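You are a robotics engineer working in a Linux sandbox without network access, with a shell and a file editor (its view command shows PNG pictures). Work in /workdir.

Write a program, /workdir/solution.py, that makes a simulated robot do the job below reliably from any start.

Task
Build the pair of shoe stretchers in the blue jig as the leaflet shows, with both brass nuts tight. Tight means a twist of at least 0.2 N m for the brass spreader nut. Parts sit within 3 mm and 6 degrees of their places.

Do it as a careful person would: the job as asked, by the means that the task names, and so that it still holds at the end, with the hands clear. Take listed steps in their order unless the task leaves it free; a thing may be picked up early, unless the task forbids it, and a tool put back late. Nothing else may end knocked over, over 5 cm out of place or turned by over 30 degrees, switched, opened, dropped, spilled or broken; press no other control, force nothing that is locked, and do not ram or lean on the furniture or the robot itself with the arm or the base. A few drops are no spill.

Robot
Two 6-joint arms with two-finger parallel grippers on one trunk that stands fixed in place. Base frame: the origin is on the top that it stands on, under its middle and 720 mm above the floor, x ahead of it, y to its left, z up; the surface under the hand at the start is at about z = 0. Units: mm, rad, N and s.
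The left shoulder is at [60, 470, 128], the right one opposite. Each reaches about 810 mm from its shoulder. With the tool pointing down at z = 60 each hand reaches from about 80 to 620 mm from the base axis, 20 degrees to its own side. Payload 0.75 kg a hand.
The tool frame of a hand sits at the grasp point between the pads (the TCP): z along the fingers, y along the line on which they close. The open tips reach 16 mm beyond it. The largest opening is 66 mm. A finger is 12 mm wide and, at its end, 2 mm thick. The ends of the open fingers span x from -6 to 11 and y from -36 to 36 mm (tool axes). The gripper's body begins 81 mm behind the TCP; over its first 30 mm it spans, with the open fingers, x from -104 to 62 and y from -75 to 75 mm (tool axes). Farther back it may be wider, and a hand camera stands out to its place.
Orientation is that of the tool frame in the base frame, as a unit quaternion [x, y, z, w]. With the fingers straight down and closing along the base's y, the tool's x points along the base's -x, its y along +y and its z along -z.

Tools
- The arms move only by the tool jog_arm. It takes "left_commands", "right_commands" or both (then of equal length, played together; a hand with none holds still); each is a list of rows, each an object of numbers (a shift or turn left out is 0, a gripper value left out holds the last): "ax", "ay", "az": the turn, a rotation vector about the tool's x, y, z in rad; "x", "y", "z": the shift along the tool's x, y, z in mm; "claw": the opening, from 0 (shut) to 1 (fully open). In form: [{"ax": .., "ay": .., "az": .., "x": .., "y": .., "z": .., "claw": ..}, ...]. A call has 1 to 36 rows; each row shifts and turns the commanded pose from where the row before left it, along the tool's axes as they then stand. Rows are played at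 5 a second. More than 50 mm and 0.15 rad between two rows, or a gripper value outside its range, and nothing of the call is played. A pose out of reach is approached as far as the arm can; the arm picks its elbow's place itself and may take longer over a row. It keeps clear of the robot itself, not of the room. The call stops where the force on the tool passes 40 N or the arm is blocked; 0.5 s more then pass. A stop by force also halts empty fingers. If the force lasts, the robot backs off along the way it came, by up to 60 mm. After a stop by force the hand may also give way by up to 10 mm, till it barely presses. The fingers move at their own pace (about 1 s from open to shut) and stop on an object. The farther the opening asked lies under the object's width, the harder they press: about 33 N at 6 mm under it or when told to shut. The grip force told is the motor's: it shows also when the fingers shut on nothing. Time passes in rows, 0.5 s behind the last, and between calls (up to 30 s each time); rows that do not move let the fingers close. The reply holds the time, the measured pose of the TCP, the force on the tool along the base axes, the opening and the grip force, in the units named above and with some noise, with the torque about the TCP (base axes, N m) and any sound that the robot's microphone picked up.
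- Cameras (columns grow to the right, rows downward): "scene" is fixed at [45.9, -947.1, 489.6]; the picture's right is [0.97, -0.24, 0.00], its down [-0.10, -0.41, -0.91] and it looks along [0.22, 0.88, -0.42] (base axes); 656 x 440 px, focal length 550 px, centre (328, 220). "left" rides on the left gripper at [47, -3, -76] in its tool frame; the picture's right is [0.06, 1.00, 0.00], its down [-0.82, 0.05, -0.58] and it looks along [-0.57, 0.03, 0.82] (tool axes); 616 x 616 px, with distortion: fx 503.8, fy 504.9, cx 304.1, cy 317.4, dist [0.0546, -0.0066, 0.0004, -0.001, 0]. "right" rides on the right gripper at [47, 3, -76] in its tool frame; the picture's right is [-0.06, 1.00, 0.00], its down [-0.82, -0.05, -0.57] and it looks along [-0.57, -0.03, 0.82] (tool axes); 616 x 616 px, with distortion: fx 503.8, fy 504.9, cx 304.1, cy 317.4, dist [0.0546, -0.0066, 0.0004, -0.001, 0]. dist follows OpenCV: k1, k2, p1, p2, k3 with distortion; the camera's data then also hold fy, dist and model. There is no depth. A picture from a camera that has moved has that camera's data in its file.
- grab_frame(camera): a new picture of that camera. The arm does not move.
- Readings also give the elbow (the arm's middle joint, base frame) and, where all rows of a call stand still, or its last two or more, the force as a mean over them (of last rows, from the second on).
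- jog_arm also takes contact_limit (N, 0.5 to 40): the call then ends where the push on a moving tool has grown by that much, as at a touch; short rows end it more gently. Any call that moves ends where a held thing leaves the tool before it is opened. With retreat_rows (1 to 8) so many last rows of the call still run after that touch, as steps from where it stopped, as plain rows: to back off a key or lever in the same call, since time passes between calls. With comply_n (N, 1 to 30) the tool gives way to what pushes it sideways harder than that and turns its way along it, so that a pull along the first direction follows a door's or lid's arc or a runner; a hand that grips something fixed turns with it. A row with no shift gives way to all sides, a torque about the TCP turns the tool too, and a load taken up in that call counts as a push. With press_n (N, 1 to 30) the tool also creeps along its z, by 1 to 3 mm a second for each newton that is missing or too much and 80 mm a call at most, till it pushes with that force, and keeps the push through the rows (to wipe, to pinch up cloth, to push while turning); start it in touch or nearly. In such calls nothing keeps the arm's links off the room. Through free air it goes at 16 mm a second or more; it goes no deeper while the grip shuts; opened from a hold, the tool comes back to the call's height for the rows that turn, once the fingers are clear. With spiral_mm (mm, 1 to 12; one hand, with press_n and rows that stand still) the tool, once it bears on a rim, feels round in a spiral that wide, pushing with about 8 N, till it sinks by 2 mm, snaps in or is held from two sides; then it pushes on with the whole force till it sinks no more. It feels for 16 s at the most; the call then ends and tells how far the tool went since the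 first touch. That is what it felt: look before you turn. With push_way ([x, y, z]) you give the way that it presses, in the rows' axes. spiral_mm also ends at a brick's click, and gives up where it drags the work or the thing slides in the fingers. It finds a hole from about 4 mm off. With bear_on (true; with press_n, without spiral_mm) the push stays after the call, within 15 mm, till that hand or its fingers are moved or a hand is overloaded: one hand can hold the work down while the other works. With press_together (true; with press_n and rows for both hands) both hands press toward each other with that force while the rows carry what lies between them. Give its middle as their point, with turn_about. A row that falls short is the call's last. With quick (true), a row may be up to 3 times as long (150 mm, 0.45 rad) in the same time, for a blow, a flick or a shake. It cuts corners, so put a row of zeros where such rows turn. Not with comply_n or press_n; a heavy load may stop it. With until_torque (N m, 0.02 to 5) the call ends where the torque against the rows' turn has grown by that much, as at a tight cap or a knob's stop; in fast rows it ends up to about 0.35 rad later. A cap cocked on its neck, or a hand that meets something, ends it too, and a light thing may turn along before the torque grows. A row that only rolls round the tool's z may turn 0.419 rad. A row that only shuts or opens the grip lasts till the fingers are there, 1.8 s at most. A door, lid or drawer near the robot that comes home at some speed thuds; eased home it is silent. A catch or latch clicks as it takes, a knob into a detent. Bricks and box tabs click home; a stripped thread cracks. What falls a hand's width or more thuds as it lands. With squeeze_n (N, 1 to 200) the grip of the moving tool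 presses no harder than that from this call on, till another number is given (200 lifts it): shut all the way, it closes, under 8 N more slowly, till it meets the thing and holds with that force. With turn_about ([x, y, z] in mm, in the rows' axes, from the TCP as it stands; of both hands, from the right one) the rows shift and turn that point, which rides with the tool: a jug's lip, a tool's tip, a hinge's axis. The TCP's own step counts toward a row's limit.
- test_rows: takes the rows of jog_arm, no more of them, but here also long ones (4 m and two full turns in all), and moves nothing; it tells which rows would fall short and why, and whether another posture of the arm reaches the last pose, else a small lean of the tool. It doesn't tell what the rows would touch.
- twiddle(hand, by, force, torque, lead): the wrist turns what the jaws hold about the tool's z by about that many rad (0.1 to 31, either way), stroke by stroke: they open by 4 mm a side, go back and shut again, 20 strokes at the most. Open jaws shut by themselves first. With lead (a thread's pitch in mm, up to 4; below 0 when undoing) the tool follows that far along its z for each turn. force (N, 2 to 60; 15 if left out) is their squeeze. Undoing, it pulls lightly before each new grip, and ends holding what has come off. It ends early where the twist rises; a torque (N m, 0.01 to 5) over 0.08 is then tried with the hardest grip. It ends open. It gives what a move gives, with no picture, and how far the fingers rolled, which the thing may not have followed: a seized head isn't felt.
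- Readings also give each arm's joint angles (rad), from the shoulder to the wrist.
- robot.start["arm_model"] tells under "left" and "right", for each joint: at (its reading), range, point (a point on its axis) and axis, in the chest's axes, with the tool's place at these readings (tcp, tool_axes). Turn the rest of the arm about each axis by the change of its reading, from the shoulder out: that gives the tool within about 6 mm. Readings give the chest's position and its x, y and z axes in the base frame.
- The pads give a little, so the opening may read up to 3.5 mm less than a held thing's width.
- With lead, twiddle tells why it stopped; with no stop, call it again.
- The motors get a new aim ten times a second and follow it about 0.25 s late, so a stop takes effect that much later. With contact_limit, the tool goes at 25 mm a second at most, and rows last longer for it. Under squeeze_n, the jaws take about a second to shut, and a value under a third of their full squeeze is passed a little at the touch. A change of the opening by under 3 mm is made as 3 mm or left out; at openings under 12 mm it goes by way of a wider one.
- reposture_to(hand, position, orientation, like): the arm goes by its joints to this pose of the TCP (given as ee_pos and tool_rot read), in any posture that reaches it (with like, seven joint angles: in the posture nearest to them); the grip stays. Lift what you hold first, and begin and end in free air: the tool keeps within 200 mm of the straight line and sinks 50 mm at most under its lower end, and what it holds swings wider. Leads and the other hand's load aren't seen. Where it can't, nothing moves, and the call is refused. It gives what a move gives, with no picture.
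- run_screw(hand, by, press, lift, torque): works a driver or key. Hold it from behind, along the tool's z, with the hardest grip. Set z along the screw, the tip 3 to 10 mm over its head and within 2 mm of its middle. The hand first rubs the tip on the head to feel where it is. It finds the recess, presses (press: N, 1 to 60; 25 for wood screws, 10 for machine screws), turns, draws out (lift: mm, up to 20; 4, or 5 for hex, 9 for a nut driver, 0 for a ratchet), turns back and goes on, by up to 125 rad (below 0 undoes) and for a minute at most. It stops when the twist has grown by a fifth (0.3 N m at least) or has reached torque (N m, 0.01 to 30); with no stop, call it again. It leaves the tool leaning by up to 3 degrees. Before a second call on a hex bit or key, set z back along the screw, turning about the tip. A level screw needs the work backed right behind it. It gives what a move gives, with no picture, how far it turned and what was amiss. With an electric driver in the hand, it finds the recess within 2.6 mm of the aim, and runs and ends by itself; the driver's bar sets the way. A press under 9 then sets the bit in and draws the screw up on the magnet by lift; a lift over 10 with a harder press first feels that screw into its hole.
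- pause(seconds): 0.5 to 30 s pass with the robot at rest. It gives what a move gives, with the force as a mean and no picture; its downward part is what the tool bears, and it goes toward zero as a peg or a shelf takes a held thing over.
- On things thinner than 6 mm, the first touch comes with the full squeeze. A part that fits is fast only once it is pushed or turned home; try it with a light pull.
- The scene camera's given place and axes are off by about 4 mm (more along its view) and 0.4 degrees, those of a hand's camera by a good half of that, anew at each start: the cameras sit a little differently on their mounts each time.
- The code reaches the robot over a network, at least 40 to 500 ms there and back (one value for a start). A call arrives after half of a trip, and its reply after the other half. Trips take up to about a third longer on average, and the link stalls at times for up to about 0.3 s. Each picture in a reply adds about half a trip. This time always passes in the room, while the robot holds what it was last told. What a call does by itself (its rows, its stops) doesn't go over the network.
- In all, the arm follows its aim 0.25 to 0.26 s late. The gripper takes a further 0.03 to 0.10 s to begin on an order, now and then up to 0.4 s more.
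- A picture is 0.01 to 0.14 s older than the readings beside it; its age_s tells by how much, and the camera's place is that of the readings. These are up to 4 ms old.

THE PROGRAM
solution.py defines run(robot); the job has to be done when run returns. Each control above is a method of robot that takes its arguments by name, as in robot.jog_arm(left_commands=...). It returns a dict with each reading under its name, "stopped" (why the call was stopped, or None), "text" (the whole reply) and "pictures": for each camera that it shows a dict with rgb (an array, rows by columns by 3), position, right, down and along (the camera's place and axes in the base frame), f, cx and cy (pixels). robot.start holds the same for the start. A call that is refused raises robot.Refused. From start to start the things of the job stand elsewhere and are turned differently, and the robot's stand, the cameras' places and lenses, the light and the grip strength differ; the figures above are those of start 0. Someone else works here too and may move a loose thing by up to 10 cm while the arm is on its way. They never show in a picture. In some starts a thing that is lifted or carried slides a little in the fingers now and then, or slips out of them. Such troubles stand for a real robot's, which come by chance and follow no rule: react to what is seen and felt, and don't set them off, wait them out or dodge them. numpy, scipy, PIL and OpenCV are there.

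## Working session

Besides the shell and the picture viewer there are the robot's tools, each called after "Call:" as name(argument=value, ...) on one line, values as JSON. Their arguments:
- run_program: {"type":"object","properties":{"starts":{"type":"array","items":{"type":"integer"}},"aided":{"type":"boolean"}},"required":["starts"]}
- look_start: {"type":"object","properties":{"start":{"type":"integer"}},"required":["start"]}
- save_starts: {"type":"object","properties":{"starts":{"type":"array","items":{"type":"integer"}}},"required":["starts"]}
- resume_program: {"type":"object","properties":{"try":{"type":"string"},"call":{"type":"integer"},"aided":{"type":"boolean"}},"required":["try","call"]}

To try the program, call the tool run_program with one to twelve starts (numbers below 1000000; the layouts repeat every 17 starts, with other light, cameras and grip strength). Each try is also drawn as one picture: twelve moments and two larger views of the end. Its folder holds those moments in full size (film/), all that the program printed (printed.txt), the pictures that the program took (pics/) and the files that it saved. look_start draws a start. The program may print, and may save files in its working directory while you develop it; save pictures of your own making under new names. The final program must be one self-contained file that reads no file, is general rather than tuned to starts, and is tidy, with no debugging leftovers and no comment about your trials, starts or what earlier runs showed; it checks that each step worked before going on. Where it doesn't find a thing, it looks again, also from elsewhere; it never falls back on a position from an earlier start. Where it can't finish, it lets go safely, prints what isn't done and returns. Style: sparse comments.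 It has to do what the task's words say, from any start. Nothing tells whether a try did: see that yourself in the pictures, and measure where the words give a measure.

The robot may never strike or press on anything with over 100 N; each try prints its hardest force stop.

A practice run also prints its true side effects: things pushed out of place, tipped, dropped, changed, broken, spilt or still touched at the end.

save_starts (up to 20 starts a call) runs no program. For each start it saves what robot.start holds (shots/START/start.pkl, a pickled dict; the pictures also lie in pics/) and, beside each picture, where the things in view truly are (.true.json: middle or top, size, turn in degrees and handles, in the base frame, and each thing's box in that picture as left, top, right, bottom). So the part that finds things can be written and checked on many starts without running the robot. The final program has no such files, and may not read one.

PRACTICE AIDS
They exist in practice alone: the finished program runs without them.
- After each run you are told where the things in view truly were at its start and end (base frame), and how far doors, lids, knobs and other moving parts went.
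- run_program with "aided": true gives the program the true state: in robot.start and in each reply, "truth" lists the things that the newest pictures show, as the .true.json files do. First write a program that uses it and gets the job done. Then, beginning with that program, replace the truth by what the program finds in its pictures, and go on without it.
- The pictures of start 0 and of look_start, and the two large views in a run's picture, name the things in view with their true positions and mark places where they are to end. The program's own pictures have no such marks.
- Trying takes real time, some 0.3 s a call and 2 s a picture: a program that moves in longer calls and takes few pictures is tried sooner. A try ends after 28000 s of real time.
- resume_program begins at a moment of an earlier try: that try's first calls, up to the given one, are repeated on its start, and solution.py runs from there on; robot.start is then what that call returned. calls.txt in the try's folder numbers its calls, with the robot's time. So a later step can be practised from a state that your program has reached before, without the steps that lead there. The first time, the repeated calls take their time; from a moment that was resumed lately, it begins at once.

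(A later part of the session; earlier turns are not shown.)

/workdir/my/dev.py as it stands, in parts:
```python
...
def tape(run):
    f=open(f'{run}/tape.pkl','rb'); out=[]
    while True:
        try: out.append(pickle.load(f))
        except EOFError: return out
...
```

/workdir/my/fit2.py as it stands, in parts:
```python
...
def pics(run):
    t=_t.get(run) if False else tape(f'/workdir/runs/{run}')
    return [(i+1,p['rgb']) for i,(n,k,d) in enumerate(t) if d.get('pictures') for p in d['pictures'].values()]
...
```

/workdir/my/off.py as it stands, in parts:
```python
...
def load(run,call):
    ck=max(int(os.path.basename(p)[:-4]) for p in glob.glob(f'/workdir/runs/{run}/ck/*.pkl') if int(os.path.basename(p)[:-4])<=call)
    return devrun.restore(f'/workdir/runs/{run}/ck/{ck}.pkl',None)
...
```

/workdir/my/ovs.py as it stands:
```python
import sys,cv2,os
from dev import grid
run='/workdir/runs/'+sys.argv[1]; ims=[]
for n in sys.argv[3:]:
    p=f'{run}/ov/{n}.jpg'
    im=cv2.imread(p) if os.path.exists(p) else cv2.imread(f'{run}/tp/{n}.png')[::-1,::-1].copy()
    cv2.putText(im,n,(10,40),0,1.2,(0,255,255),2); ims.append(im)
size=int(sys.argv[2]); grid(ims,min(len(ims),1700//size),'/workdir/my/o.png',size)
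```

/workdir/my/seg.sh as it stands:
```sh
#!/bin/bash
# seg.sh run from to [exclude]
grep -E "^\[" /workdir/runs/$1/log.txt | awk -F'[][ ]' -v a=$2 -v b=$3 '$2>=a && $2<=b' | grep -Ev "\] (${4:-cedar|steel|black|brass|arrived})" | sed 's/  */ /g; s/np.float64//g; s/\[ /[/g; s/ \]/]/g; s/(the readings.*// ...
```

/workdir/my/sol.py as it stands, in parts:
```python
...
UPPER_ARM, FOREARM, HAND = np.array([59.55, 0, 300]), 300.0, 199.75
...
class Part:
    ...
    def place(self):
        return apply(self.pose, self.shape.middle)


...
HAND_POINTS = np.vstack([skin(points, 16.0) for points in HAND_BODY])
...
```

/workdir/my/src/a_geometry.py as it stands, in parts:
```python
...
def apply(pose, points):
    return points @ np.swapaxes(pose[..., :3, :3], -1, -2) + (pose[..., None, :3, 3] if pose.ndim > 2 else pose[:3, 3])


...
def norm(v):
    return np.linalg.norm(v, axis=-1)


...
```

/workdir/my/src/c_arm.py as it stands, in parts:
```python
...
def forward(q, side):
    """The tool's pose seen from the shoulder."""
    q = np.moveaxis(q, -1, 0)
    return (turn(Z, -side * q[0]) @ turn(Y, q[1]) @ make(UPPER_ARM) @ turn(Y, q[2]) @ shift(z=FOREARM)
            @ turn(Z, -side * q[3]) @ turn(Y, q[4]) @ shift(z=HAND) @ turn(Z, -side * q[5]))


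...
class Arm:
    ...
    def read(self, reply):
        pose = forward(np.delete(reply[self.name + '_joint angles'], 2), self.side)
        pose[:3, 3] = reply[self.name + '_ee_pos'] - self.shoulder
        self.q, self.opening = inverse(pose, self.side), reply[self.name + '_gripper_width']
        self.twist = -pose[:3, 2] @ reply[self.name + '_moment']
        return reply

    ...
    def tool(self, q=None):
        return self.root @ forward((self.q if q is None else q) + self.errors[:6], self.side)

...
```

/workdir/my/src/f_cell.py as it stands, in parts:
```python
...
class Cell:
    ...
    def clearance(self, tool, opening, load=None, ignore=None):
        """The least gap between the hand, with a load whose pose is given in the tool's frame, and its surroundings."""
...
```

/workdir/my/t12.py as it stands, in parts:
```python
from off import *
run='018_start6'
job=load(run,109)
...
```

```bash
cd /workdir/my; for s in 7 10; do echo == $s; W=130 ./seg.sh 018_start$s 100 700 'cedar|steel|black|brass|arrived|settle|plan|miss|spine 0|confirm|at grip|--|review|found' | awk '{ if ($4=="load") { if ($0 !~ /\(0, 0, 0\)/ || ($9+0>0.6||$9+0<-0.6||$10+0>0.6||$10+0<-0.6||$11+0>.6||$11+0<-.6)) print } else print }' | head -70; done; sed -n '110,118p' ../runs/018_start7/calls.txt | cut -c1-200; cat ../runs/018_start7/printed.txt | head
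```

```text
== 7
[109 p48 t261] gripped 25.5 23.8
[111 p49 t263] load 0.75 ((0, 0, 0),) [-0.27 0.69 -0.38 0.17 -0.15 -0.25] 25.5
[113 p50 t266] load 0.68 ((0, 0, 0),) [0.88 -0.18 -1.1 -0.2 0.19 -0.02] 25.5
[115 p50 t271] STOPPED jog_arm stopped in row 4 (left hand): the held thing left the tool; the commanded pose is now the measured 
[115 p50 t271] TROUBLE the left arm was stopped on its way
[129 p54 t304] gripped 25.5 23.8
[136 p57 t315] load 0.65 ((0, 0, 0),) [-0.84 0.21 1.31 0.03 -0.49 0.18] 25.5
[139 p58 t321] down [1.22 -1.71 5.93]
[139 p58 t321] BLOCKED
[145 p60 t330] down [1.05 -1.49 5.77]
[145 p60 t330] BLOCKED
[148 p61 t334] load 0.62 ((0, 0, 0),) [0.35 0.12 -0.62 0.68 0. 0.12] 25.5
[152 p62 t342] load 0.71 ((0, 0, 0),) [0.64 0.3 -1.04 0.15 0.34 0.4] 25.5
[156 p63 t350] load 0.68 ((0, 0, 0),) [1.59 0.18 -2.69 0.02 0.82 0.29] 25.5
[163 p64 t365] down [1.19 -1.86 8.78]
[163 p64 t365] BLOCKED
[166 p65 t372] load 0.79 ((0, 0, 0),) [-1.12 0. 0.77 0.62 -2.7 0.26] 25.5
[168 p65 t376] put [1.14 -0.55 1.45]
[173 p66 t383] rests 0.78 ((1.2521372825428718), (0.011805622696712821))
[175 p67 t385] cluttered
[188 p71 t426] gripped 25.5 23.8
[190 p72 t428] load 0.68 ((0, 0, 0),) [1.26 0.13 -3.63 -0.26 1.08 -0.47] 25.5
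[192 p73 t434] load 0.6 ((0, 0, -0.25),) [1.96 0.19 1.07 0.67 -14.25 0.63] 25.7
[198 p74 t447] load 0.57 ((0, 0, 0.25),) [-2.9 -0. 0.64 -3.64 14.15 -0.98] 23.5
[204 p75 t460] load 0.53 ((0, 0, 0),) [-0.55 -0.37 -2.46 0.32 1.61 -0.1] 22.2
[212 p76 t477] down [3.33 0.6 2.77]
[212 p76 t477] BLOCKED
[213 p76 t480] TROUBLE the left arm is held up by something
[216 p76 t484] Traceback (most recent call last):
[216 p76 t484] cpu 59.20659585
== 10
[108 p48 t260] gripped 25.5 23.8
[110 p49 t262] load 0.82 ((0, 0, 0),) [0.7 0.06 -1. 0.03 0.66 0.27] 25.5
[112 p50 t269] load 0.63 ((0, 0, 0),) [2.48 -0.25 -3.11 -0.03 0.54 0.12] 25.5
[116 p51 t278] load 0.71 ((0, 0, 0),) [-0.94 0.12 1.35 0.09 0.65 0.03] 25.5
[119 p52 t283] down [0.79 -0.27 6.59]
[119 p52 t283] BLOCKED
[122 p53 t287] load 0.71 ((-6, 6, 0),) [-3.34 -0.01 4.74 -0.91 -0.41 -0.37] 25.5
[128 p54 t300] down [0.62 -0.16 -0.62]
[133 p55 t308] SET spine 1 0.72 0.74 [-0.28 0.72 -0.04] [-0.93 1. 1.69 0.04 0.11 -0.38]
[139 p56 t323] gripped 25.5 23.8
[150 p60 t342] down [1.11 -0.36 0.68]
[155 p61 t349] SET spine -1 0.77 0.78 [-0.31 -0.75 0.05] [-0.27 -0.69 0.31 0.21 0.3 -0.04]
[163 p62 t376] gripped 31.5 32.8
[170 p64 t393] put [0.5 -0.2 0.35]
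[175 p65 t399] rests 0.96 ((0.6062931673508801), (0.0021577074404022034))
[183 p66 t422] gripped 31.2 32.8
[197 p71 t451] down [0.04 1.38 15.41]
[198 p71 t454] STOPPED jog_arm stopped in row 7 (left hand): the force on the tool changed by as much as was asked; the commanded 
[198 p71 t454] TROUBLE the left arm was stopped on its way
[210 p73 t475] down [1.16 1.12 14.45]
[212 p73 t479] home [1.46 1.04 0.96]
[217 p74 t486] SET left toe half 1 0.82 0.95 [-0.49 1.03 0.02] [0.36 1.17 1.03 0.18 -0.12 0.47]
[232 p78 t520] gripped 30.8 32.8
[247 p82 t551] down [-0.06 0.52 19.03]
[248 p82 t553] home [0.5 -0.01 0.87]
[253 p83 t559] SET left toe half -1 0.82 0.96 [0.73 -1.04 0.01] [0.16 -0.82 1.17 0.02 -0.01 -0.73]
[265 p87 t590] gripped 30.0 32.8
[266 p87 t593] STOPPED jog_arm stopped in row 6 (right hand): the held thing left the tool; the commanded pose is now the measured
[266 p87 t593] TROUBLE the right arm was stopped on its way
[282 p91 t632] gripped 29.6 32.8
[284 p92 t634] load 0.96 ((0, 0, 0),) [0.13 1.21 0.03 0.29 0.36 -1.37] 29.6
[285 p92 t638] STOPPED jog_arm stopped in row 8 (right hand): the held thing left the tool; the commanded pose is now the measured
[285 p92 t638] TROUBLE the right arm was stopped on its way
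[293 p95 t652] no grip takes the right toe half to its place
[300 p96 t673] gripped 30.0 32.8
[302 p97 t675] load 0.96 ((0, 0, 0),) [-0.15 0.99 -0.29 -0.1 0.28 -0.24] 30.0
[310 p99 t693] down [0.44 0.26 21.33]
[312 p99 t697] home [0.64 0.49 0.93]
[317 p100 t703] SET right toe half 1 0.96 0.74 [0.28 0.33 0.01] [0.33 0.2 2.51 -1.6 0.97 0.35]
[317 p100 t703] no grip takes the right toe half to its place
[374 p128 t810] no grip takes the right toe half to its place
[432 p156 t926] no grip takes the right toe half to its place
[490 p184 t1044] no grip takes the right toe half to its place
[548 p212 t1164] no grip takes the right toe half to its place
[607 p240 t1302] no grip takes the right toe half to its place
[666 p268 t1431] no grip takes the right toe half to its place
110 262.8 s jog_arm
111 263.1 s grab_frame
112 266.4 s jog_arm
113 266.6 s grab_frame
114 269.3 s jog_arm
115 271.2 s jog_arm
116 272.5 s pause
117 273.7 s pause
118 275.6 s jog_arm
)
    ~~~~~~~~~~~~^^
  File "/workdir/my/sol.py", line 1630, in recover
    arm.withdraw(45)
    ~~~~~~~~~~~~^^^^
  File "/workdir/my/sol.py", line 465, in withdraw
    self.glide(make(distance * way_in(self.tool())) @ self.tool(self.aim), 7)
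    ~~~~~~~~~~^^^^^^^^^^^^^^^^^^^^^^^^^^^^^^^^^^^^^^^^^^^^^^^^^^^^^^^^^^^^^^^
  File "/workdir/my/sol.py", line 438, in glide
    self.follow(path, **options)
```

```bash
cd /workdir/my; cat > t14.py <<'EOF'
from dev import *
for run,calls in (('018_start6',(122,337)),('018_start7',(115,)),('018_start10',(266,285))):
    t=tape('/workdir/runs/'+run)
    for c in calls:
        for i in (c-1,c,c+1):
            n,k,d=t[i-1]
            if i==c: print(run,i,d['text'][:700].replace('\n',' | '))
            elif 'left_gripper_width' in d: print('   ',i,n,d['time'],d['left_gripper_width'],d['right_gripper_width'],d['left_grasp_force'],d['right_grasp_force'])
EOF
python t14.py; ls ../runs/018_start10; cat ../runs/018_start10/*.txt | grep -iE "side eff|dropp|slip" | head
```

```text
    121 jog_arm 252.9 25.6 66.0 0.0 0.1
018_start6 122 time: 253.5 | left_ee_pos: [352.2, 52.2, 61.3] | left_tool_rot: [-0.008, 1.0, -0.004, 0.024] | left_ft_force: [1.4, -1.0, 0.5] | left_moment: [0.02, -0.04, -0.02] | left_gripper_width: 0.0 | left_grasp_force: 17.2 | left_joint angles: [0.976, 0.585, 0.0, 1.272, -0.038, 1.251, 1.002] | left_elbow: [181.2, 292.1, 345.2] | right_ee_pos: [286.2, -322.3, 220.3] | right_tool_rot: [-0.007, 1.0, 0.001, 0.012] | right_ft_force: [0.5, -0.2, -0.7] | right_moment: [-0.04, -0.03, 0.0] | right_gripper_width: 66.0 | right_grasp_force: 0.1 | right_joint angles: [0.586, -0.307, 0.0, 1.918, -0.01, 1.51, 0.574] | right_elbow: [32.0, -489.1, 432.0] | left joints allow a turn about the tool's z of: [4.014, -1.92] | chest position: [-0.2, 0.1, 127.
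    123 pause 254.6 0.0 66.0 16.8 0.0
018_start6 337 time: 655.5 | left_ee_pos: [286.7, 325.5, 216.7] | left_tool_rot: [-0.002, 1.0, -0.007, 0.005] | left_ft_force: [-1.1, 0.5, 0.4] | left_moment: [-0.02, -0.03, 0.03] | left_gripper_width: 66.0 | left_grasp_force: 0.0 | left_joint angles: [0.564, -0.307, 0.0, 1.93, 0.005, 1.504, 0.569] | left_elbow: [31.0, 487.9, 432.0] | right_ee_pos: [263.3, -26.2, 125.9] | right_tool_rot: [0.999, -0.049, 0.016, -0.008] | right_ft_force: [2.4, 5.4, 2.1] | right_moment: [-0.1, 0.11, 0.05] | right_gripper_width: 0.0 | right_grasp_force: 23.8 | right_joint angles: [1.152, 0.459, 0.0, 1.264, -0.024, 1.393, -1.888] | right_elbow: [136.1, -300.0, 370.9] | right joints allow a turn about the tool's z of: [4.887, -1.047] | chest position: [-0.2, 0.1, 
    338 pause 656.6 66.0 0.0 0.0 23.2
    114 jog_arm 269.3 26.0 66.0 15.3 0.0
018_start7 115 time: 271.2 | left_ee_pos: [350.3, 53.5, 65.9] | left_tool_rot: [0.014, 1.0, -0.004, 0.004] | left_ft_force: [1.6, -2.5, -0.6] | left_moment: [-0.01, 0.03, -0.09] | left_gripper_width: 0.0 | left_grasp_force: 14.7 | left_joint angles: [0.962, 0.588, 0.0, 1.251, 0.0, 1.292, 0.934] | left_elbow: [183.1, 293.0, 345.0] | right_ee_pos: [286.6, -321.1, 221.6] | right_tool_rot: [-0.005, 1.0, 0.003, 0.004] | right_ft_force: [0.0, 0.2, -0.1] | right_moment: [0.01, 0.07, 0.02] | right_gripper_width: 66.0 | right_grasp_force: 0.1 | right_joint angles: [0.583, -0.297, 0.0, 1.904, 0.0, 1.524, 0.571] | right_elbow: [33.9, -486.9, 432.0] | left joints allow a turn about the tool's z of: [3.84, -2.094] | chest position: [0.1, 0.1, 128.0] | ches
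    116 pause 272.5 0.0 66.0 14.7 0.0
    265 jog_arm 589.9 66.1 30.0 0.1 32.9
018_start10 266 time: 592.6 | left_ee_pos: [286.3, 323.1, 219.3] | left_tool_rot: [-0.003, 1.0, -0.005, 0.003] | left_ft_force: [-0.2, -0.6, -0.4] | left_moment: [0.02, -0.01, 0.02] | left_gripper_width: 66.1 | left_grasp_force: 0.0 | left_joint angles: [0.571, -0.3, 0.0, 1.915, 0.007, 1.518, 0.574] | left_elbow: [33.0, 487.0, 431.8] | right_ee_pos: [362.4, -168.0, 63.6] | right_tool_rot: [0.992, -0.05, 0.117, -0.021] | right_ft_force: [-3.3, -1.7, -0.6] | right_moment: [0.01, -0.08, -0.01] | right_gripper_width: 0.0 | right_grasp_force: 24.8 | right_joint angles: [0.859, 0.241, 0.0, 1.843, -0.206, 0.887, -2.065] | right_elbow: [144.8, -371.9, 404.9] | right joints allow a turn about the tool's z of: [5.061, -0.873] | chest position: [0.0, 0.
    267 pause 594.0 66.1 0.0 0.0 25.7
018_start10 285 time: 638.1 | left_ee_pos: [286.3, 323.2, 219.5] | left_tool_rot: [-0.003, 1.0, -0.006, 0.003] | left_ft_force: [0.4, 0.0, 0.5] | left_moment: [0.02, 0.02, 0.0] | left_gripper_width: 66.1 | left_grasp_force: 0.1 | left_joint angles: [0.571, -0.3, 0.0, 1.915, 0.007, 1.518, 0.574] | left_elbow: [33.0, 487.0, 431.8] | right_ee_pos: [385.1, -38.5, 124.9] | right_tool_rot: [0.992, -0.043, 0.115, -0.017] | right_ft_force: [2.2, 4.5, 0.5] | right_moment: [-0.08, 0.03, 0.05] | right_gripper_width: 0.0 | right_grasp_force: 20.8 | right_joint angles: [0.991, 0.567, 0.0, 1.105, -0.187, 1.325, -2.032] | right_elbow: [176.0, -293.1, 348.9] | right joints allow a turn about the tool's z of: [5.061, -0.873] | chest position: [0.0, 0.1, 128.0
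    286 pause 639.5 66.1 0.0 0.1 20.2
calls.txt
ck
film
film.png
log.txt
ov
pics
printed.txt
solution.py
tape.pkl
tp
```

```bash
cd /workdir/my; W=200 ./seg.sh 018_start6 487 530 'cedar|steel|black|brass'; python - <<'EOF'
from dev import *
t=tape('/workdir/runs/018_start6')
for c in (493,524,526):
    n,k,d=t[c-1]; print(c,len(k.get('left_commands',[])),[l for l in d['text'].split('\n') if 'reach' in l or 'left joint' in l or 'left_joint' in l])
EOF
W=200 ./seg.sh 018_start3 400 700 'cedar|steel|black|brass|arrived|settle|miss|spine 0|load' | tail -32
```

```text
[487 p146 t944] SET wedge -1 0.88 0.92 [0.09 -0.82 -0.] [0.16 -1.3 0.42 -0.33 0.02 1.02]
[487 p146 t944] -- nut 1
[487 p146 t944] plan nut 7.4 186 [(0, 1, 1), (10, 1, 1), (10, 0, 0), (1, 0, 0)]
[487 p146 t944] plan nut 2.1 42 [(0, 0, 481), (2, 0, 481)]
[489 p146 t956] arrived left 1.0 [-1.7 -3.8 0.7] [-0.4789, -0.2593, 2.5148, 0.5642, 1.2679, 1.5916] [0.0069, -0.0053, -0.0123, -0.0205, -0.0045, 0.0348] [-1.3725, -0.9658, 1.5859, 0.2065, 0.1606, 2.35
[490 p147 t956] confirm nut 0.87 0.6 0.0 False
[491 p147 t958] arrived left 1.0 [0.6 -1.3 -1.3] [-0.4549, -0.1956, 2.5815, 0.579, 1.1484, 1.557] [0.0167, 0.0027, -0.011, -0.0297, -0.0072, 0.025] [0.0113, 0.0464, 0.0823, 0.0325, -0.112, -0.0684]
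[492 p147 t960] arrived left 1.0 [0.2 0.2 0.8] [-0.4477, -0.1751, 2.6258, 0.5943, 1.0813, 1.5014] [0.0165, 0.0043, -0.0086, -0.0275, -0.011, 0.0303] [0.0037, 0.0371, 0.0455, 0.0267, -0.0701, -0.0569]
[492 p147 t960] settle 1 [0.18 0.17 0.77]
[493 p147 t960] TROUBLE the left arm was stopped on its way
[495 p147 t962] arrived left 0 [-1.1 2.6 -1.6] [-0.4381, -0.1733, 2.6226, 0.5728, 1.0713, 1.5191] [0.0031, -0.0071, -0.013, -0.0054, -0.003, 0.0142] [0.0, 0.0, 0.0, 0.0, 0.0, 0.0]
[497 p147 t965] arrived left 1.0 [1.6 5.4 -0.9] [-0.4489, -0.2616, 2.498, 0.506, 1.2294, 1.6414] [-0.0079, -0.01, -0.0155, 0.003, 0.0093, 0.0078] [-0.0168, -0.0797, -0.118, -0.0554, 0.1694, 0.1115]
[499 p147 t969] arrived left 1.0 [-2. -0.6 1.6] [-0.4059, -0.371, 2.3967, 0.5254, 1.5464, 0.883] [0.0034, -0.0023, -0.0167, 0.0035, -0.0002, -0.0041] [0.0588, -0.1104, -0.1137, -0.0166, 0.2892, -0.730
[501 p148 t973] arrived left 1.0 [-1.2 -0.9 -0.8] [0.5773, -0.3673, 2.3285, -0.0259, 1.1728, 2.3452] [0.0024, -0.0056, -0.0169, -0.0028, -0.0042, 0.0098] [0.9808, -0.0075, -0.0671, -0.5581, -0.3662, 1
[503 p149 t975] arrived left 1.0 [-0.5 -1.5 -3.4] [0.3871, -0.266, 2.2506, -0.0379, 1.1533, 2.8599] [-0.0177, 0.0057, -0.0185, 0.0021, -0.0002, -0.0004] [-0.1993, 0.0929, -0.0794, -0.0009, -0.0135, 0.
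[504 p150 t975] review nut None [-115.91 428.62 13.88] 0.94 [-0.09 -0.38 -0.52 -0.02 0.81 -3.49]
[504 p150 t975] -- nut 1
[504 p150 t975] plan nut 7.4 185 [(0, 1, 1), (10, 1, 1), (10, 0, 0), (1, 0, 0)]
[504 p150 t975] plan nut 2.0 38 [(0, 0, 481), (2, 0, 481)]
[505 p150 t981] arrived left 1.0 [-1.1 0.6 -1.8] [-0.4576, -0.2718, 2.5135, 0.5351, 1.2478, 1.5776] [-0.0109, 0.0005, -0.0051, 0.0032, 0.0041, -0.0035] [-0.8279, 0.0008, 0.2599, 0.5677, 0.0928, -1.266
[506 p151 t981] confirm nut 0.87 0.2 0.0 True
[507 p151 t982] arrived left 1.0 [0.6 0.6 0.7] [-0.4427, -0.2288, 2.5883, 0.5663, 1.1375, 1.5114] [0.0002, 0.0075, -0.0033, 0.0041, 0.0012, -0.0042] [0.0092, 0.0506, 0.0813, 0.0326, -0.1134, -0.0723]
[508 p151 t984] arrived left 1.0 [0.3 0.5 0.7] [-0.4402, -0.1812, 2.6287, 0.5922, 1.0751, 1.4575] [0.0041, 0.0021, 0.0025, 0.0058, -0.008, -0.0019] [0.0027, 0.0398, 0.0444, 0.0267, -0.0708, -0.059]
[508 p151 t984] settle 1 [0.25 0.41 0.79]
[509 p151 t986] arrived left 0 [4.2 3.7 11.2] [-0.4352, -0.1759, 2.642, 0.5964, 1.0471, 1.4524] [0.0057, 0.0356, 0.0326, 0.0347, -0.0565, -0.0485] [0.0052, 0.0442, 0.0375, 0.0314, -0.0672, -0.054]
[509 p151 t986] TROUBLE the fingers do not get round the nut
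[511 p151 t988] arrived left 0 [3.5 2.1 9.9] [-0.4357, -0.2088, 2.621, 0.5809, 1.0826, 1.4807] [-0.0042, 0.0234, 0.0158, 0.0202, -0.0431, -0.0275] [0.0, 0.0, 0.0, 0.0, 0.0, 0.0]
[513 p151 t992] arrived left 1.0 [6.3 5.4 12.7] [-0.4581, -0.2876, 2.4902, 0.5282, 1.2582, 1.5857] [0.0007, -0.0004, 0.0241, 0.0109, -0.0442, -0.0082] [-0.0124, -0.0911, -0.1135, -0.059, 0.1735, 0.119
[515 p151 t995] arrived left 1.0 [1.9 -0.3 -0.1] [-0.4031, -0.3594, 2.3946, 0.5309, 1.5295, 0.8883] [0.009, -0.003, 0.0257, 0.0059, -0.0383, -0.0269] [0.044, -0.0948, -0.1335, -0.0134, 0.3153, -0.6925
[517 p152 t999] arrived left 1.0 [-1.6 3.1 -0.8] [0.5626, -0.3742, 2.3358, -0.026, 1.1743, 2.3046] [0.022, 0.0013, 0.0194, -0.0004, -0.0457, 0.027] [0.9805, -0.008, -0.0667, -0.5581, -0.3665, 1.4717]
[519 p153 t1001] arrived left 1.0 [-0.1 -2.1 -4.8] [0.3881, -0.2596, 2.2516, -0.0379, 1.1479, 2.861] [0.0004, 0.0068, 0.0178, 0.0045, -0.0382, 0.0153] [-0.1992, 0.0929, -0.0795, -0.0008, -0.0134, 0.49
[520 p154 t1001] review nut None [-116.06 428.52 13.4] 0.94 [0.09 -0.14 -0.08 -0.02 0.01 1.15]
[520 p154 t1001] -- nut 1
[520 p154 t1001] plan nut 7.4 185 [(0, 1, 1), (10, 1, 1), (10, 0, 0), (1, 0, 0)]
[520 p154 t1001] plan nut 2.2 40 [(0, 0, 481), (2, 0, 481)]
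[521 p154 t1007] arrived left 1.0 [-2.3 -0.6 0.2] [-0.4469, -0.2766, 2.5067, 0.5229, 1.2574, 1.6366] [-0.006, 0.009, 0.0364, 0.0168, -0.0435, -0.0291] [-0.8297, 0.0026, 0.2574, 0.5667, 0.0946, -1.2484
[522 p155 t1007] confirm nut 0.89 0.1 1.5 True
[523 p155 t1008] arrived left 1.0 [-1.1 0.7 1.8] [-0.4592, -0.2569, 2.6079, 0.5751, 1.1296, 1.5547] [-0.0022, 0.0213, 0.0348, 0.0226, -0.0512, -0.032] [-0.0022, 0.0314, 0.0988, 0.0473, -0.1261, -0.049
[524 p155 t1011] TROUBLE the left arm was stopped on its way
[526 p155 t1012] Traceback (most recent call last):
[526 p155 t1012] cpu 100.285856834
493 6 ['left_joint angles: [-0.445, -0.175, 0.0, 2.63, 0.599, 1.077, 1.501]', "left hand out of reach, approached as far as the arm can: row 1 (row 1: the arm would meet the robot's body; short by 3.0 mm and 0.0 rad)", "left joints allow a turn about the tool's z of: [0.698, 0.0]"]
524 8 ['left_joint angles: [-0.45, -0.222, 0.0, 2.644, 0.597, 1.07, 1.524]', "left hand out of reach, approached as far as the arm can: row 8 (row 8: the arm would meet the robot's body; short by 3.0 mm and 0.0 rad)", "left joints allow a turn about the tool's z of: [0.873, 0.0]"]
526 1 ['left_joint angles: [-0.45, -0.222, 0.0, 2.646, 0.597, 1.07, 1.524]', "left hand out of reach, approached as far as the arm can: row 1 (row 1: the arm would meet the robot's body; short by 8.0 mm and 0.017 rad)", "left joints allow a turn about the tool's z of: [0.873, 0.0]"]
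[472 p161 t944] found [('wedge', [144.0, 321.0, 26.0]), ('nut', [-197.0, -24.0, 7.0]), ('nut', [-80.0, 330.0, 18.0]), ('spine', [-15.0, 56.0, 49.0]), ('left toe half', [74.0, 82.0, 43.0]), ('left toe 
[472 p161 t944] -- spine -1
[528 p188 t1044] review spine 1 [-15.24 55.65 49.4] 0.64 [0.08 -0.4 0.28 -1.05 0.1 0.02]
[528 p188 t1044] review left toe half 1 [74.33 81.51 43.13] 0.92 [0. 0.08 -1.8 0.61 0.16 0.14]
[528 p188 t1044] review left toe half None [75.93 -29.11 42.43] 0.79 [-0.02 -0. -0.51 0.27 0.02 -0.1]
[528 p188 t1044] review right toe half 1 [74.43 28.6 42.39] 0.95 [-0.06 -0.03 -0.54 0.03 0.02 0.01]
[528 p188 t1044] review right toe half None [75.83 -82.27 42.17] 0.87 [0.02 -0.33 -0.78 0.17 -0.11 -0.01]
[528 p188 t1044] review heel block 1 [-95.03 55.6 47.11] 0.89 [0.02 0.37 -0.72 0.26 0.02 -0.12]
[528 p188 t1044] review heel block None [-94.3 -54.76 47.09] 0.91 [0.08 -0.34 -0.34 -0.64 0.06 -0.01]
[528 p188 t1044] review wedge None [143.82 321.35 25.6] 0.87 [0.21 -0.13 -0.18 -0.43 -0.73 0.05]
[528 p188 t1044] review wedge 1 [52.42 55.16 54.27] 0.78 [-0.19 -0.23 -0.42 -0.12 0.39 0.05]
[528 p188 t1044] review nut None [-196.93 -23.83 6.9] 0.9 [-0.48 -0.25 -0.01 -0.18 0.17 2.71]
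[528 p188 t1044] review nut None [-80.18 330.13 17.53] 0.92 [-0.19 -0.22 0.32 -0.69 0.6 1.64]
[528 p188 t1044] found [('wedge', [144.0, 321.0, 25.0]), ('nut', [-197.0, -23.0, 7.0]), ('nut', [-80.0, 330.0, 18.0]), ('spine', [-15.0, 56.0, 49.0]), ('left toe half', [74.0, 82.0, 41.0]), ('right to
[528 p188 t1044] -- spine -1
[575 p209 t1153] TROUBLE the left arm is held up by something
[577 p209 t1156] -- spine -1
[578 p209 t1161] TROUBLE the left arm is held up by something
[580 p209 t1163] -- spine -1
[610 p223 t1220] TROUBLE the left arm is held up by something
[612 p223 t1222] -- spine -1
[613 p223 t1224] TROUBLE the left arm is held up by something
[615 p223 t1226] -- spine -1
[645 p237 t1281] TROUBLE the left arm is held up by something
[647 p237 t1284] -- spine -1
[648 p237 t1286] TROUBLE the left arm is held up by something
[650 p237 t1288] -- spine -1
[680 p251 t1340] TROUBLE the left arm is held up by something
[682 p251 t1343] -- spine -1
[683 p251 t1345] TROUBLE the left arm is held up by something
[683 p251 t1345] END too many troubles
[683 p251 t1345] cpu 138.683201059
```

```bash
cd /workdir/my; cat > t15.py <<'EOF'
from off import *
run='018_start6'; t=tape('/workdir/runs/'+run); job=load(run,504); arm=job.arms[0]
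for c in (492,493,508,509,523,524,526):
    n,k,d=t[c-1]; arm.read(d); T=forward(arm.q,1)
    P=apply(T,HAND_POINTS); r=norm(P[:,:2]); low=P[:,2]<60
    i=np.argmin(np.where(low,r,1e9))
    w=T[:3,3]-HAND*T[:3,2]
    print(c,arm.q.round(2),'tcp',T[:3,3].round(),'wrist',w.round(),'min r',r[i].round(),'z',P[i,2].round(),'tool pt',HAND_POINTS[i].round(),'clear',round(job.clearance(arm.tool(),30,ignore=[p for p in job.parts if p.place[1]>400][0]),1),d['left_ft_force'],[l[-90:] for l in d['text'].split('\n') if 'reach' in l])
print(arm.errors[:6])
run='018_start3'; t=tape('/workdir/runs/'+run)
for c in (574,575,576,577,578):
    n,k,d=t[c-1]
    if 'left_ee_pos' in d: print(c,n,len(k.get('left_commands',[])),d['left_ee_pos'],d['left_joint angles'],d['left_ft_force'],[l[-120:] for l in d['text'].split('\n') if 'reach' in l or 'stop' in l])
EOF
python t15.py; W=250 ./seg.sh 018_start3 571 579 'x'
```

```text
492 [-0.45 -0.18  2.63  0.59  1.08  1.5 ] tcp [173. -26. -91.] wrist [178.  86.  75.] min r 106.0 z 13.0 tool pt [-22.  76. -98.] clear 15.1 [-0.3, 0.4, 4.9] []
493 [-0.45 -0.17  2.63  0.6   1.08  1.5 ] tcp [174. -27. -91.] wrist [178.  85.  74.] min r 106.0 z 12.0 tool pt [-22.  76. -98.] clear 14.9 [-0.9, 1.4, 4.5] ["e arm can: row 1 (row 1: the arm would meet the robot's body; short by 3.0 mm and 0.0 rad)"]
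508 [-0.44 -0.18  2.63  0.59  1.08  1.46] tcp [173. -27. -91.] wrist [178.  84.  75.] min r 104.0 z 11.0 tool pt [-22.  76. -98.] clear 12.7 [1.8, 1.1, 3.8] []
509 [-0.44 -0.18  2.64  0.6   1.05  1.45] tcp [172. -27. -96.] wrist [176.  82.  72.] min r 102.0 z 6.0 tool pt [-22.  76. -98.] clear 11.5 [-0.1, 2.3, 3.2] []
523 [-0.46 -0.26  2.61  0.58  1.13  1.55] tcp [177. -22. -73.] wrist [174.  86.  94.] min r 106.0 z 29.0 tool pt [-22.  76. -98.] clear 15.2 [1.6, -1.2, 3.2] []
524 [-0.45 -0.22  2.64  0.6   1.07  1.53] tcp [173. -26. -87.] wrist [171.  83.  81.] min r 103.0 z 16.0 tool pt [-22.  76. -98.] clear 12.7 [0.1, 1.0, 4.0] ["e arm can: row 8 (row 8: the arm would meet the robot's body; short by 3.0 mm and 0.0 rad)"]
526 [-0.45 -0.22  2.64  0.6   1.07  1.53] tcp [173. -26. -87.] wrist [171.  83.  80.] min r 103.0 z 16.0 tool pt [-22.  76. -98.] clear 12.7 [0.0, 0.7, 3.7] ["arm can: row 1 (row 1: the arm would meet the robot's body; short by 8.0 mm and 0.017 rad)"]
[-0.02  0.    0.01  0.04  0.01 -0.04]
575 jog_arm 14 [255.3, 286.8, 223.4] [0.967, -0.466, 0.0, 2.08, -0.298, 1.309, -2.075] [3.6, -5.1, 3.2] []
576 pause 0 [255.3, 286.9, 223.2] [0.967, -0.466, 0.0, 2.08, -0.298, 1.309, -2.073] [2.6, -3.3, 2.3] []
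577 pause 0 [255.2, 287.0, 223.1] [0.967, -0.466, 0.0, 2.08, -0.298, 1.309, -2.073] [2.8, -3.5, 2.9] []
578 jog_arm 23 [276.7, 327.6, 205.3] [0.576, -0.321, 0.0, 1.981, 0.009, 1.487, 0.583] [-4.5, 2.8, -5.0] []
[573 p208 t1149] arrived left 1.0 [-0.8 -6.1 -0.6] [0.9855, 0.794, 0.3477, -0.311, 1.7691, -2.2019] [0.0019, -0.0376, 0.0787, -0.0046, -0.0432, 0.0079] [0.928, 0.8282, -1.2569, -0.3363, -0.1888, -2.2989]
[575 p209 t1153] arrived left 1.0 [-10. 13.9 -11.2] [0.9681, -0.467, 2.0807, -0.2982, 1.3097, -2.074] [-0.0063, 0.0025, 0.011, -0.0075, -0.0115, 0.0085] [-0.0045, -1.1475, 1.5558, -0.0043, -0.3901, 0.1213]
[575 p209 t1153] TROUBLE the left arm is held up by something
[577 p209 t1156] -- spine -1
[578 p209 t1161] arrived left 1.0 [-13.7 7.7 -12.8] [0.5754, -0.323, 1.982, 0.009, 1.4881, 0.5824] [-0.0056, 0.0076, -0.0043, -0.0076, -0.0088, 0.012] [-0.3921, 0.1261, -0.096, 0.3011, 0.179, 2.66]
[578 p209 t1161] TROUBLE the left arm is held up by something
```

View /workdir/runs/018_start6/film.png

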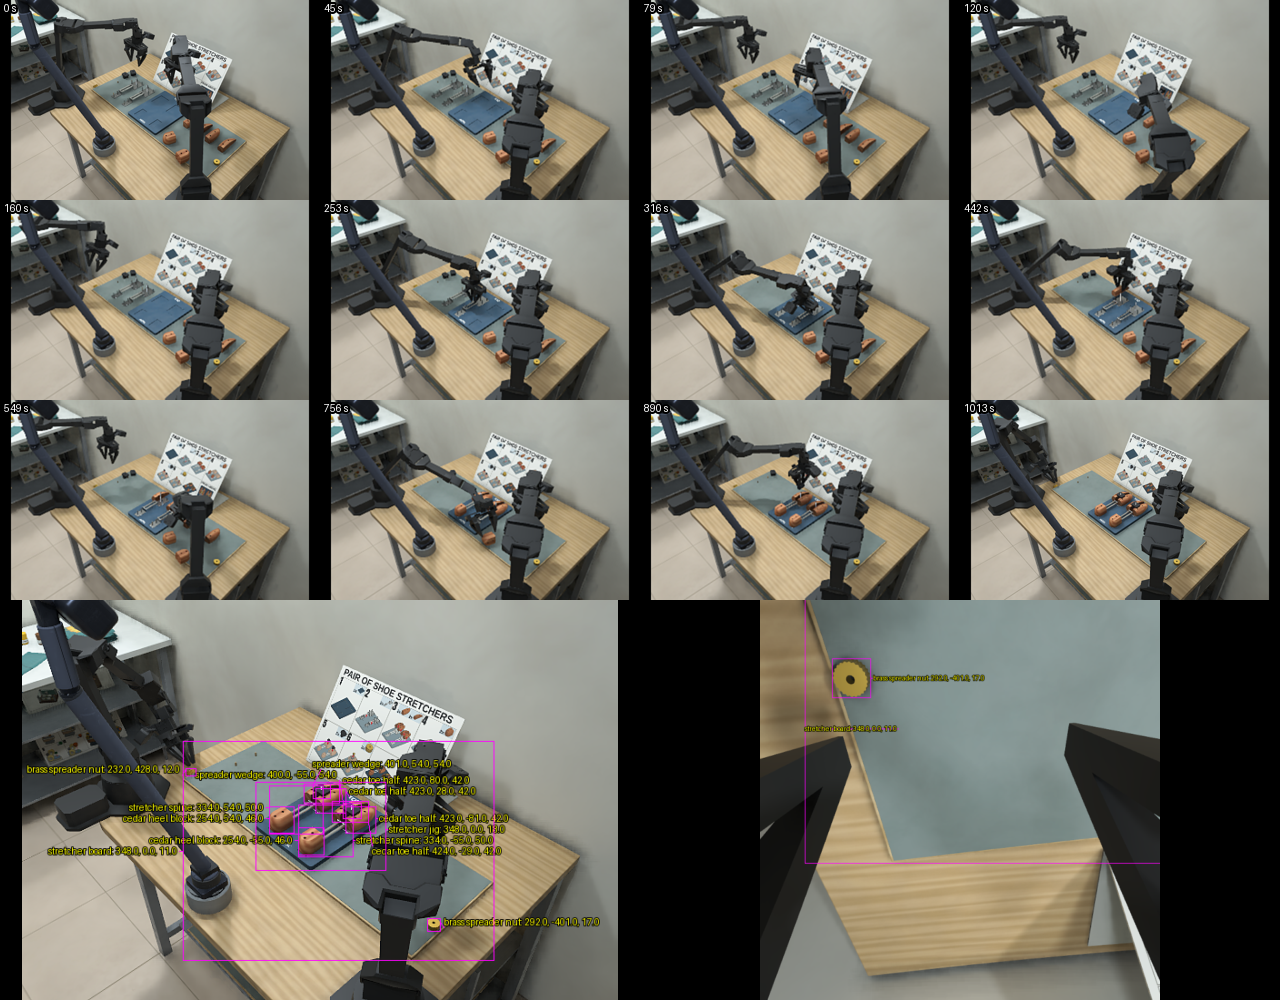

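```bash
cd /workdir/my; cat > t16.py <<'EOF'
import re,ast,numpy as np
from sol import *
np.set_printoptions(precision=1,suppress=True,linewidth=200)
for s in (0,3,5,6,7,10):
  for name in ('left','right'):
    R=[]
    for l in open(f'/workdir/runs/018_start{s}/log.txt'):
        if f'arrived {name}' in l:
            m=re.findall(r'\[[^\[\]]*\]',l); gain=float(l.split('arrived')[1].split()[1])
            if gain>0: R.append([ast.literal_eval(x) for x in m[2:5]])
    R=np.array(R); 
    if len(R)<30: continue
    q,d,run=R[:,0],R[:,1]*1000,R[:,2]; side=1 if name=='left' else -1
    T=forward(q,side); out=[]
    for j in range(6):
        k=(np.abs(run[:,j])>0.012)&(q[:,2]>0.6)
        tz=T[:,:3,2]; rad=np.cos(q[:,0])*tz[:,0]-side*np.sin(q[:,0])*tz[:,1]
        A=np.c_[np.ones(len(q)),np.sign(run[:,j])]
        if j==1: A=np.c_[A,np.sin(q[:,1]+0.196),np.sin(q[:,1]+q[:,2])]
        if j==2: A=np.c_[A,np.sin(q[:,1]+q[:,2])]
        c=np.linalg.lstsq(A[k],d[k,j],rcond=None)[0]; out.append(f"{c} ±{1.48*np.median(np.abs(A[k]@c-d[k,j])):.1f}")
    print(s,name,len(R),*out)
EOF
python t16.py
```

```text
0 left 192 [0.7 2.2] ±5.3 [  5.1  10.8 -23.3   3.8] ±7.0 [-19.4   7.9  14.4] ±14.2 [3.7 0.8] ±6.5 [3.2 2.4] ±11.5 [0.2 4.2] ±5.1
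0 right 103 [2. 3.] ±6.1 [  8.4  11.4 -16.1  -2.2] ±6.4 [-8.9  8.8  8.9] ±7.7 [-3.7  2.3] ±9.6 [-1.6  2.1] ±6.9 [3.5 5.3] ±5.7
3 left 137 [1.1 1.9] ±4.6 [ 19.7  10.4 -19.5 -14.4] ±4.4 [-34.4   7.7  36.5] ±8.2 [-6.4  1.8] ±7.7 [-6.6  2.5] ±7.4 [2.9 6.3] ±6.7
3 right 192 [-1.5  0.5] ±5.4 [ -2.   10.6 -20.9  10.9] ±5.6 [  0.9   9.3 -10.3] ±6.1 [5.6 1.8] ±7.4 [1.6 2.9] ±4.8 [-2.3  5.8] ±6.9
5 left 109 [-1.4  2.2] ±6.1 [ -9.2  12.9 -28.5  20.1] ±3.4 [ 14.2   8.8 -11.1] ±8.7 [3.7 1.2] ±9.4 [-2.8  2.6] ±6.5 [-1.   5.4] ±7.2
6 left 150 [0.3 3.3] ±5.2 [  1.7  10.  -11.5   3.8] ±8.7 [-17.2   7.6  16.1] ±9.7 [1.6 2.4] ±11.0 [-2.1  1.7] ±6.9 [-0.2  5.8] ±6.0
6 right 101 [1.8 1.2] ±6.1 [ 11.7  11.  -14.4  -6. ] ±5.1 [-26.6   7.5  21.1] ±6.7 [-4.5  1.9] ±8.7 [-1.3  1.4] ±4.2 [2.3 5.9] ±5.3
7 left 89 [-0.8  1.1] ±4.9 [-50.8  13.6  -5.8  56.1] ±9.8 [ 34.7  12.6 -34.1] ±9.6 [1.6 0.4] ±10.7 [-1.7  4.9] ±7.6 [-0.1  5.4] ±5.3
10 left 253 [6.2 0.7] ±6.8 [-27.5  10.5 -19.6  35.1] ±6.3 [ 59.    8.8 -64.1] ±10.2 [-3.   2.2] ±12.9 [5.  3.5] ±9.5 [4.2 6.3] ±7.6
10 right 257 [ 2.4 -1.1] ±7.7 [-60.5  10.7 -22.   71. ] ±7.7 [ 29.9   7.5 -34.4] ±8.5 [-4.5  2.3] ±12.3 [1.2 2.3] ±5.5 [2.2 4.4] ±7.9
```

```bash
cd /workdir/my; W=220 ./seg.sh 018_start10 283 380 'arrived|settle|miss|spine 0|load' | head -40; python ovs.py 018_start10 560 88 89 93 94 95 100
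```

```text
[284 p92 t634] -- right toe half 1
[284 p92 t634] plan right toe half 1.8 2 [(0, 1, 0), (1, 1, 0)]
[285 p92 t638] STOPPED jog_arm stopped in row 8 (right hand): the held thing left the tool; the commanded pose is now the measured one
[285 p92 t638] TROUBLE the right arm was stopped on its way
[293 p95 t652] review spine -1 [-15.57 -56.47 49.4] 0.75 [0.33 0.52 -0.47 0.21 -0.3 0.04]
[293 p95 t652] review left toe half -1 [74.83 -29.79 42.67] 0.96 [-0.04 0.33 -0.27 0.3 0. -0.05]
[293 p95 t652] cedar [36.38 -137.07 18.] 0.7 0.98 right toe half
[293 p95 t652] -- right toe half 1
[293 p95 t652] plan right toe half 3.7 52 [(0, 1, 83), (1, 1, 83)]
[293 p95 t652] no grip takes the right toe half to its place
[295 p96 t662] confirm right toe half 0.97 0.3 0.1 False
[299 p96 t672] at grip [[0.32 0.69 0.69]]
[300 p96 t673] gripped 30.0 32.8
[302 p97 t675] -- right toe half 1
[302 p97 t675] plan right toe half 2.0 2 [(0, 1, 0), (1, 1, 0)]
[310 p99 t693] down [0.44 0.26 21.33]
[312 p99 t697] home [0.64 0.49 0.93]
[317 p100 t703] SET right toe half 1 0.96 0.74 [0.28 0.33 0.01] [0.33 0.2 2.51 -1.6 0.97 0.35]
[317 p100 t703] -- right toe half -1
[317 p100 t703] no grip takes the right toe half to its place
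[374 p128 t810] review spine 1 [-15.86 55.38 49.42] 0.7 [0.23 -0.22 0.23 0.26 -0.03 0.65]
[374 p128 t810] review spine -1 [-15.39 -55.99 49.4] 0.74 [0.27 0.27 0.2 0.12 -0.08 -0.04]
[374 p128 t810] review left toe half 1 [74.23 82.27 42.71] 0.93 [0.11 0.28 -0.05 -0.52 -0.29 0.15]
[374 p128 t810] review left toe half -1 [74.81 -29.6 42.49] 0.97 [-0.01 -0.03 -0.19 -0.15 0.09 0.04]
[374 p128 t810] review right toe half None [59.26 -130.62 25.5] 0.95 [0.26 -0.37 0.41 -0.05 0.06 0.1]
[374 p128 t810] review right toe half 1 [74.15 29.76 41.71] 0.95 [0.28 0.05 0.25 0.04 -0.24 0.04]
[374 p128 t810] review heel block None [-60.64 -186.64 32.75] 0.94 [0.2 -0.17 -0.1 -0.13 0.03 -0.02]
[374 p128 t810] review heel block None [-96.06 -351.39 32.48] 0.94 [-0.33 -0.25 -0.02 -0.26 0.38 -0.03]
[374 p128 t810] review wedge None [22.38 441.47 14.37] 0.87 [-0.17 -0.01 0.07 0.22 0.34 0.9]
[374 p128 t810] review wedge None [-6.29 379.24 25.6] 0.86 [0.11 -0.12 -0.16 -0.16 -0.3 0.07]
[374 p128 t810] review nut None [-194.54 -331.74 7.15] 0.83 [0.19 -0.11 -0.39 -0.2 -0.23 0.34]
[374 p128 t810] review nut None [-72.26 414.23 17.83] 0.91 [-0.15 0.08 -0.06 0.39 0.58 0.74]
[374 p128 t810] steel [48. 520. 7.7] 0.43 0.41 spine
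[374 p128 t810] steel [-28. 520. 7.7] 0.41 0.44 spine
[374 p128 t810] steel [-64. -520. 7.7] 0.39 0.35 spine
[374 p128 t810] black [256. 520. 20.7] 0.39 0.47 wedge
[374 p128 t810] found [('heel block', [-60.0, -187.0, 33.0]), ('heel block', [-96.0, -351.0, 33.0]), ('wedge', [22.0, 441.0, 14.0]), ('wedge', [-6.0, 379.0, 25.0]), ('nut', [-195.0, -332.0, 7.0]), ('nut', [-72.0, 414.0, 
[374 p128 t810] -- right toe half -1
[374 p128 t810] no grip takes the right toe half to its place
```

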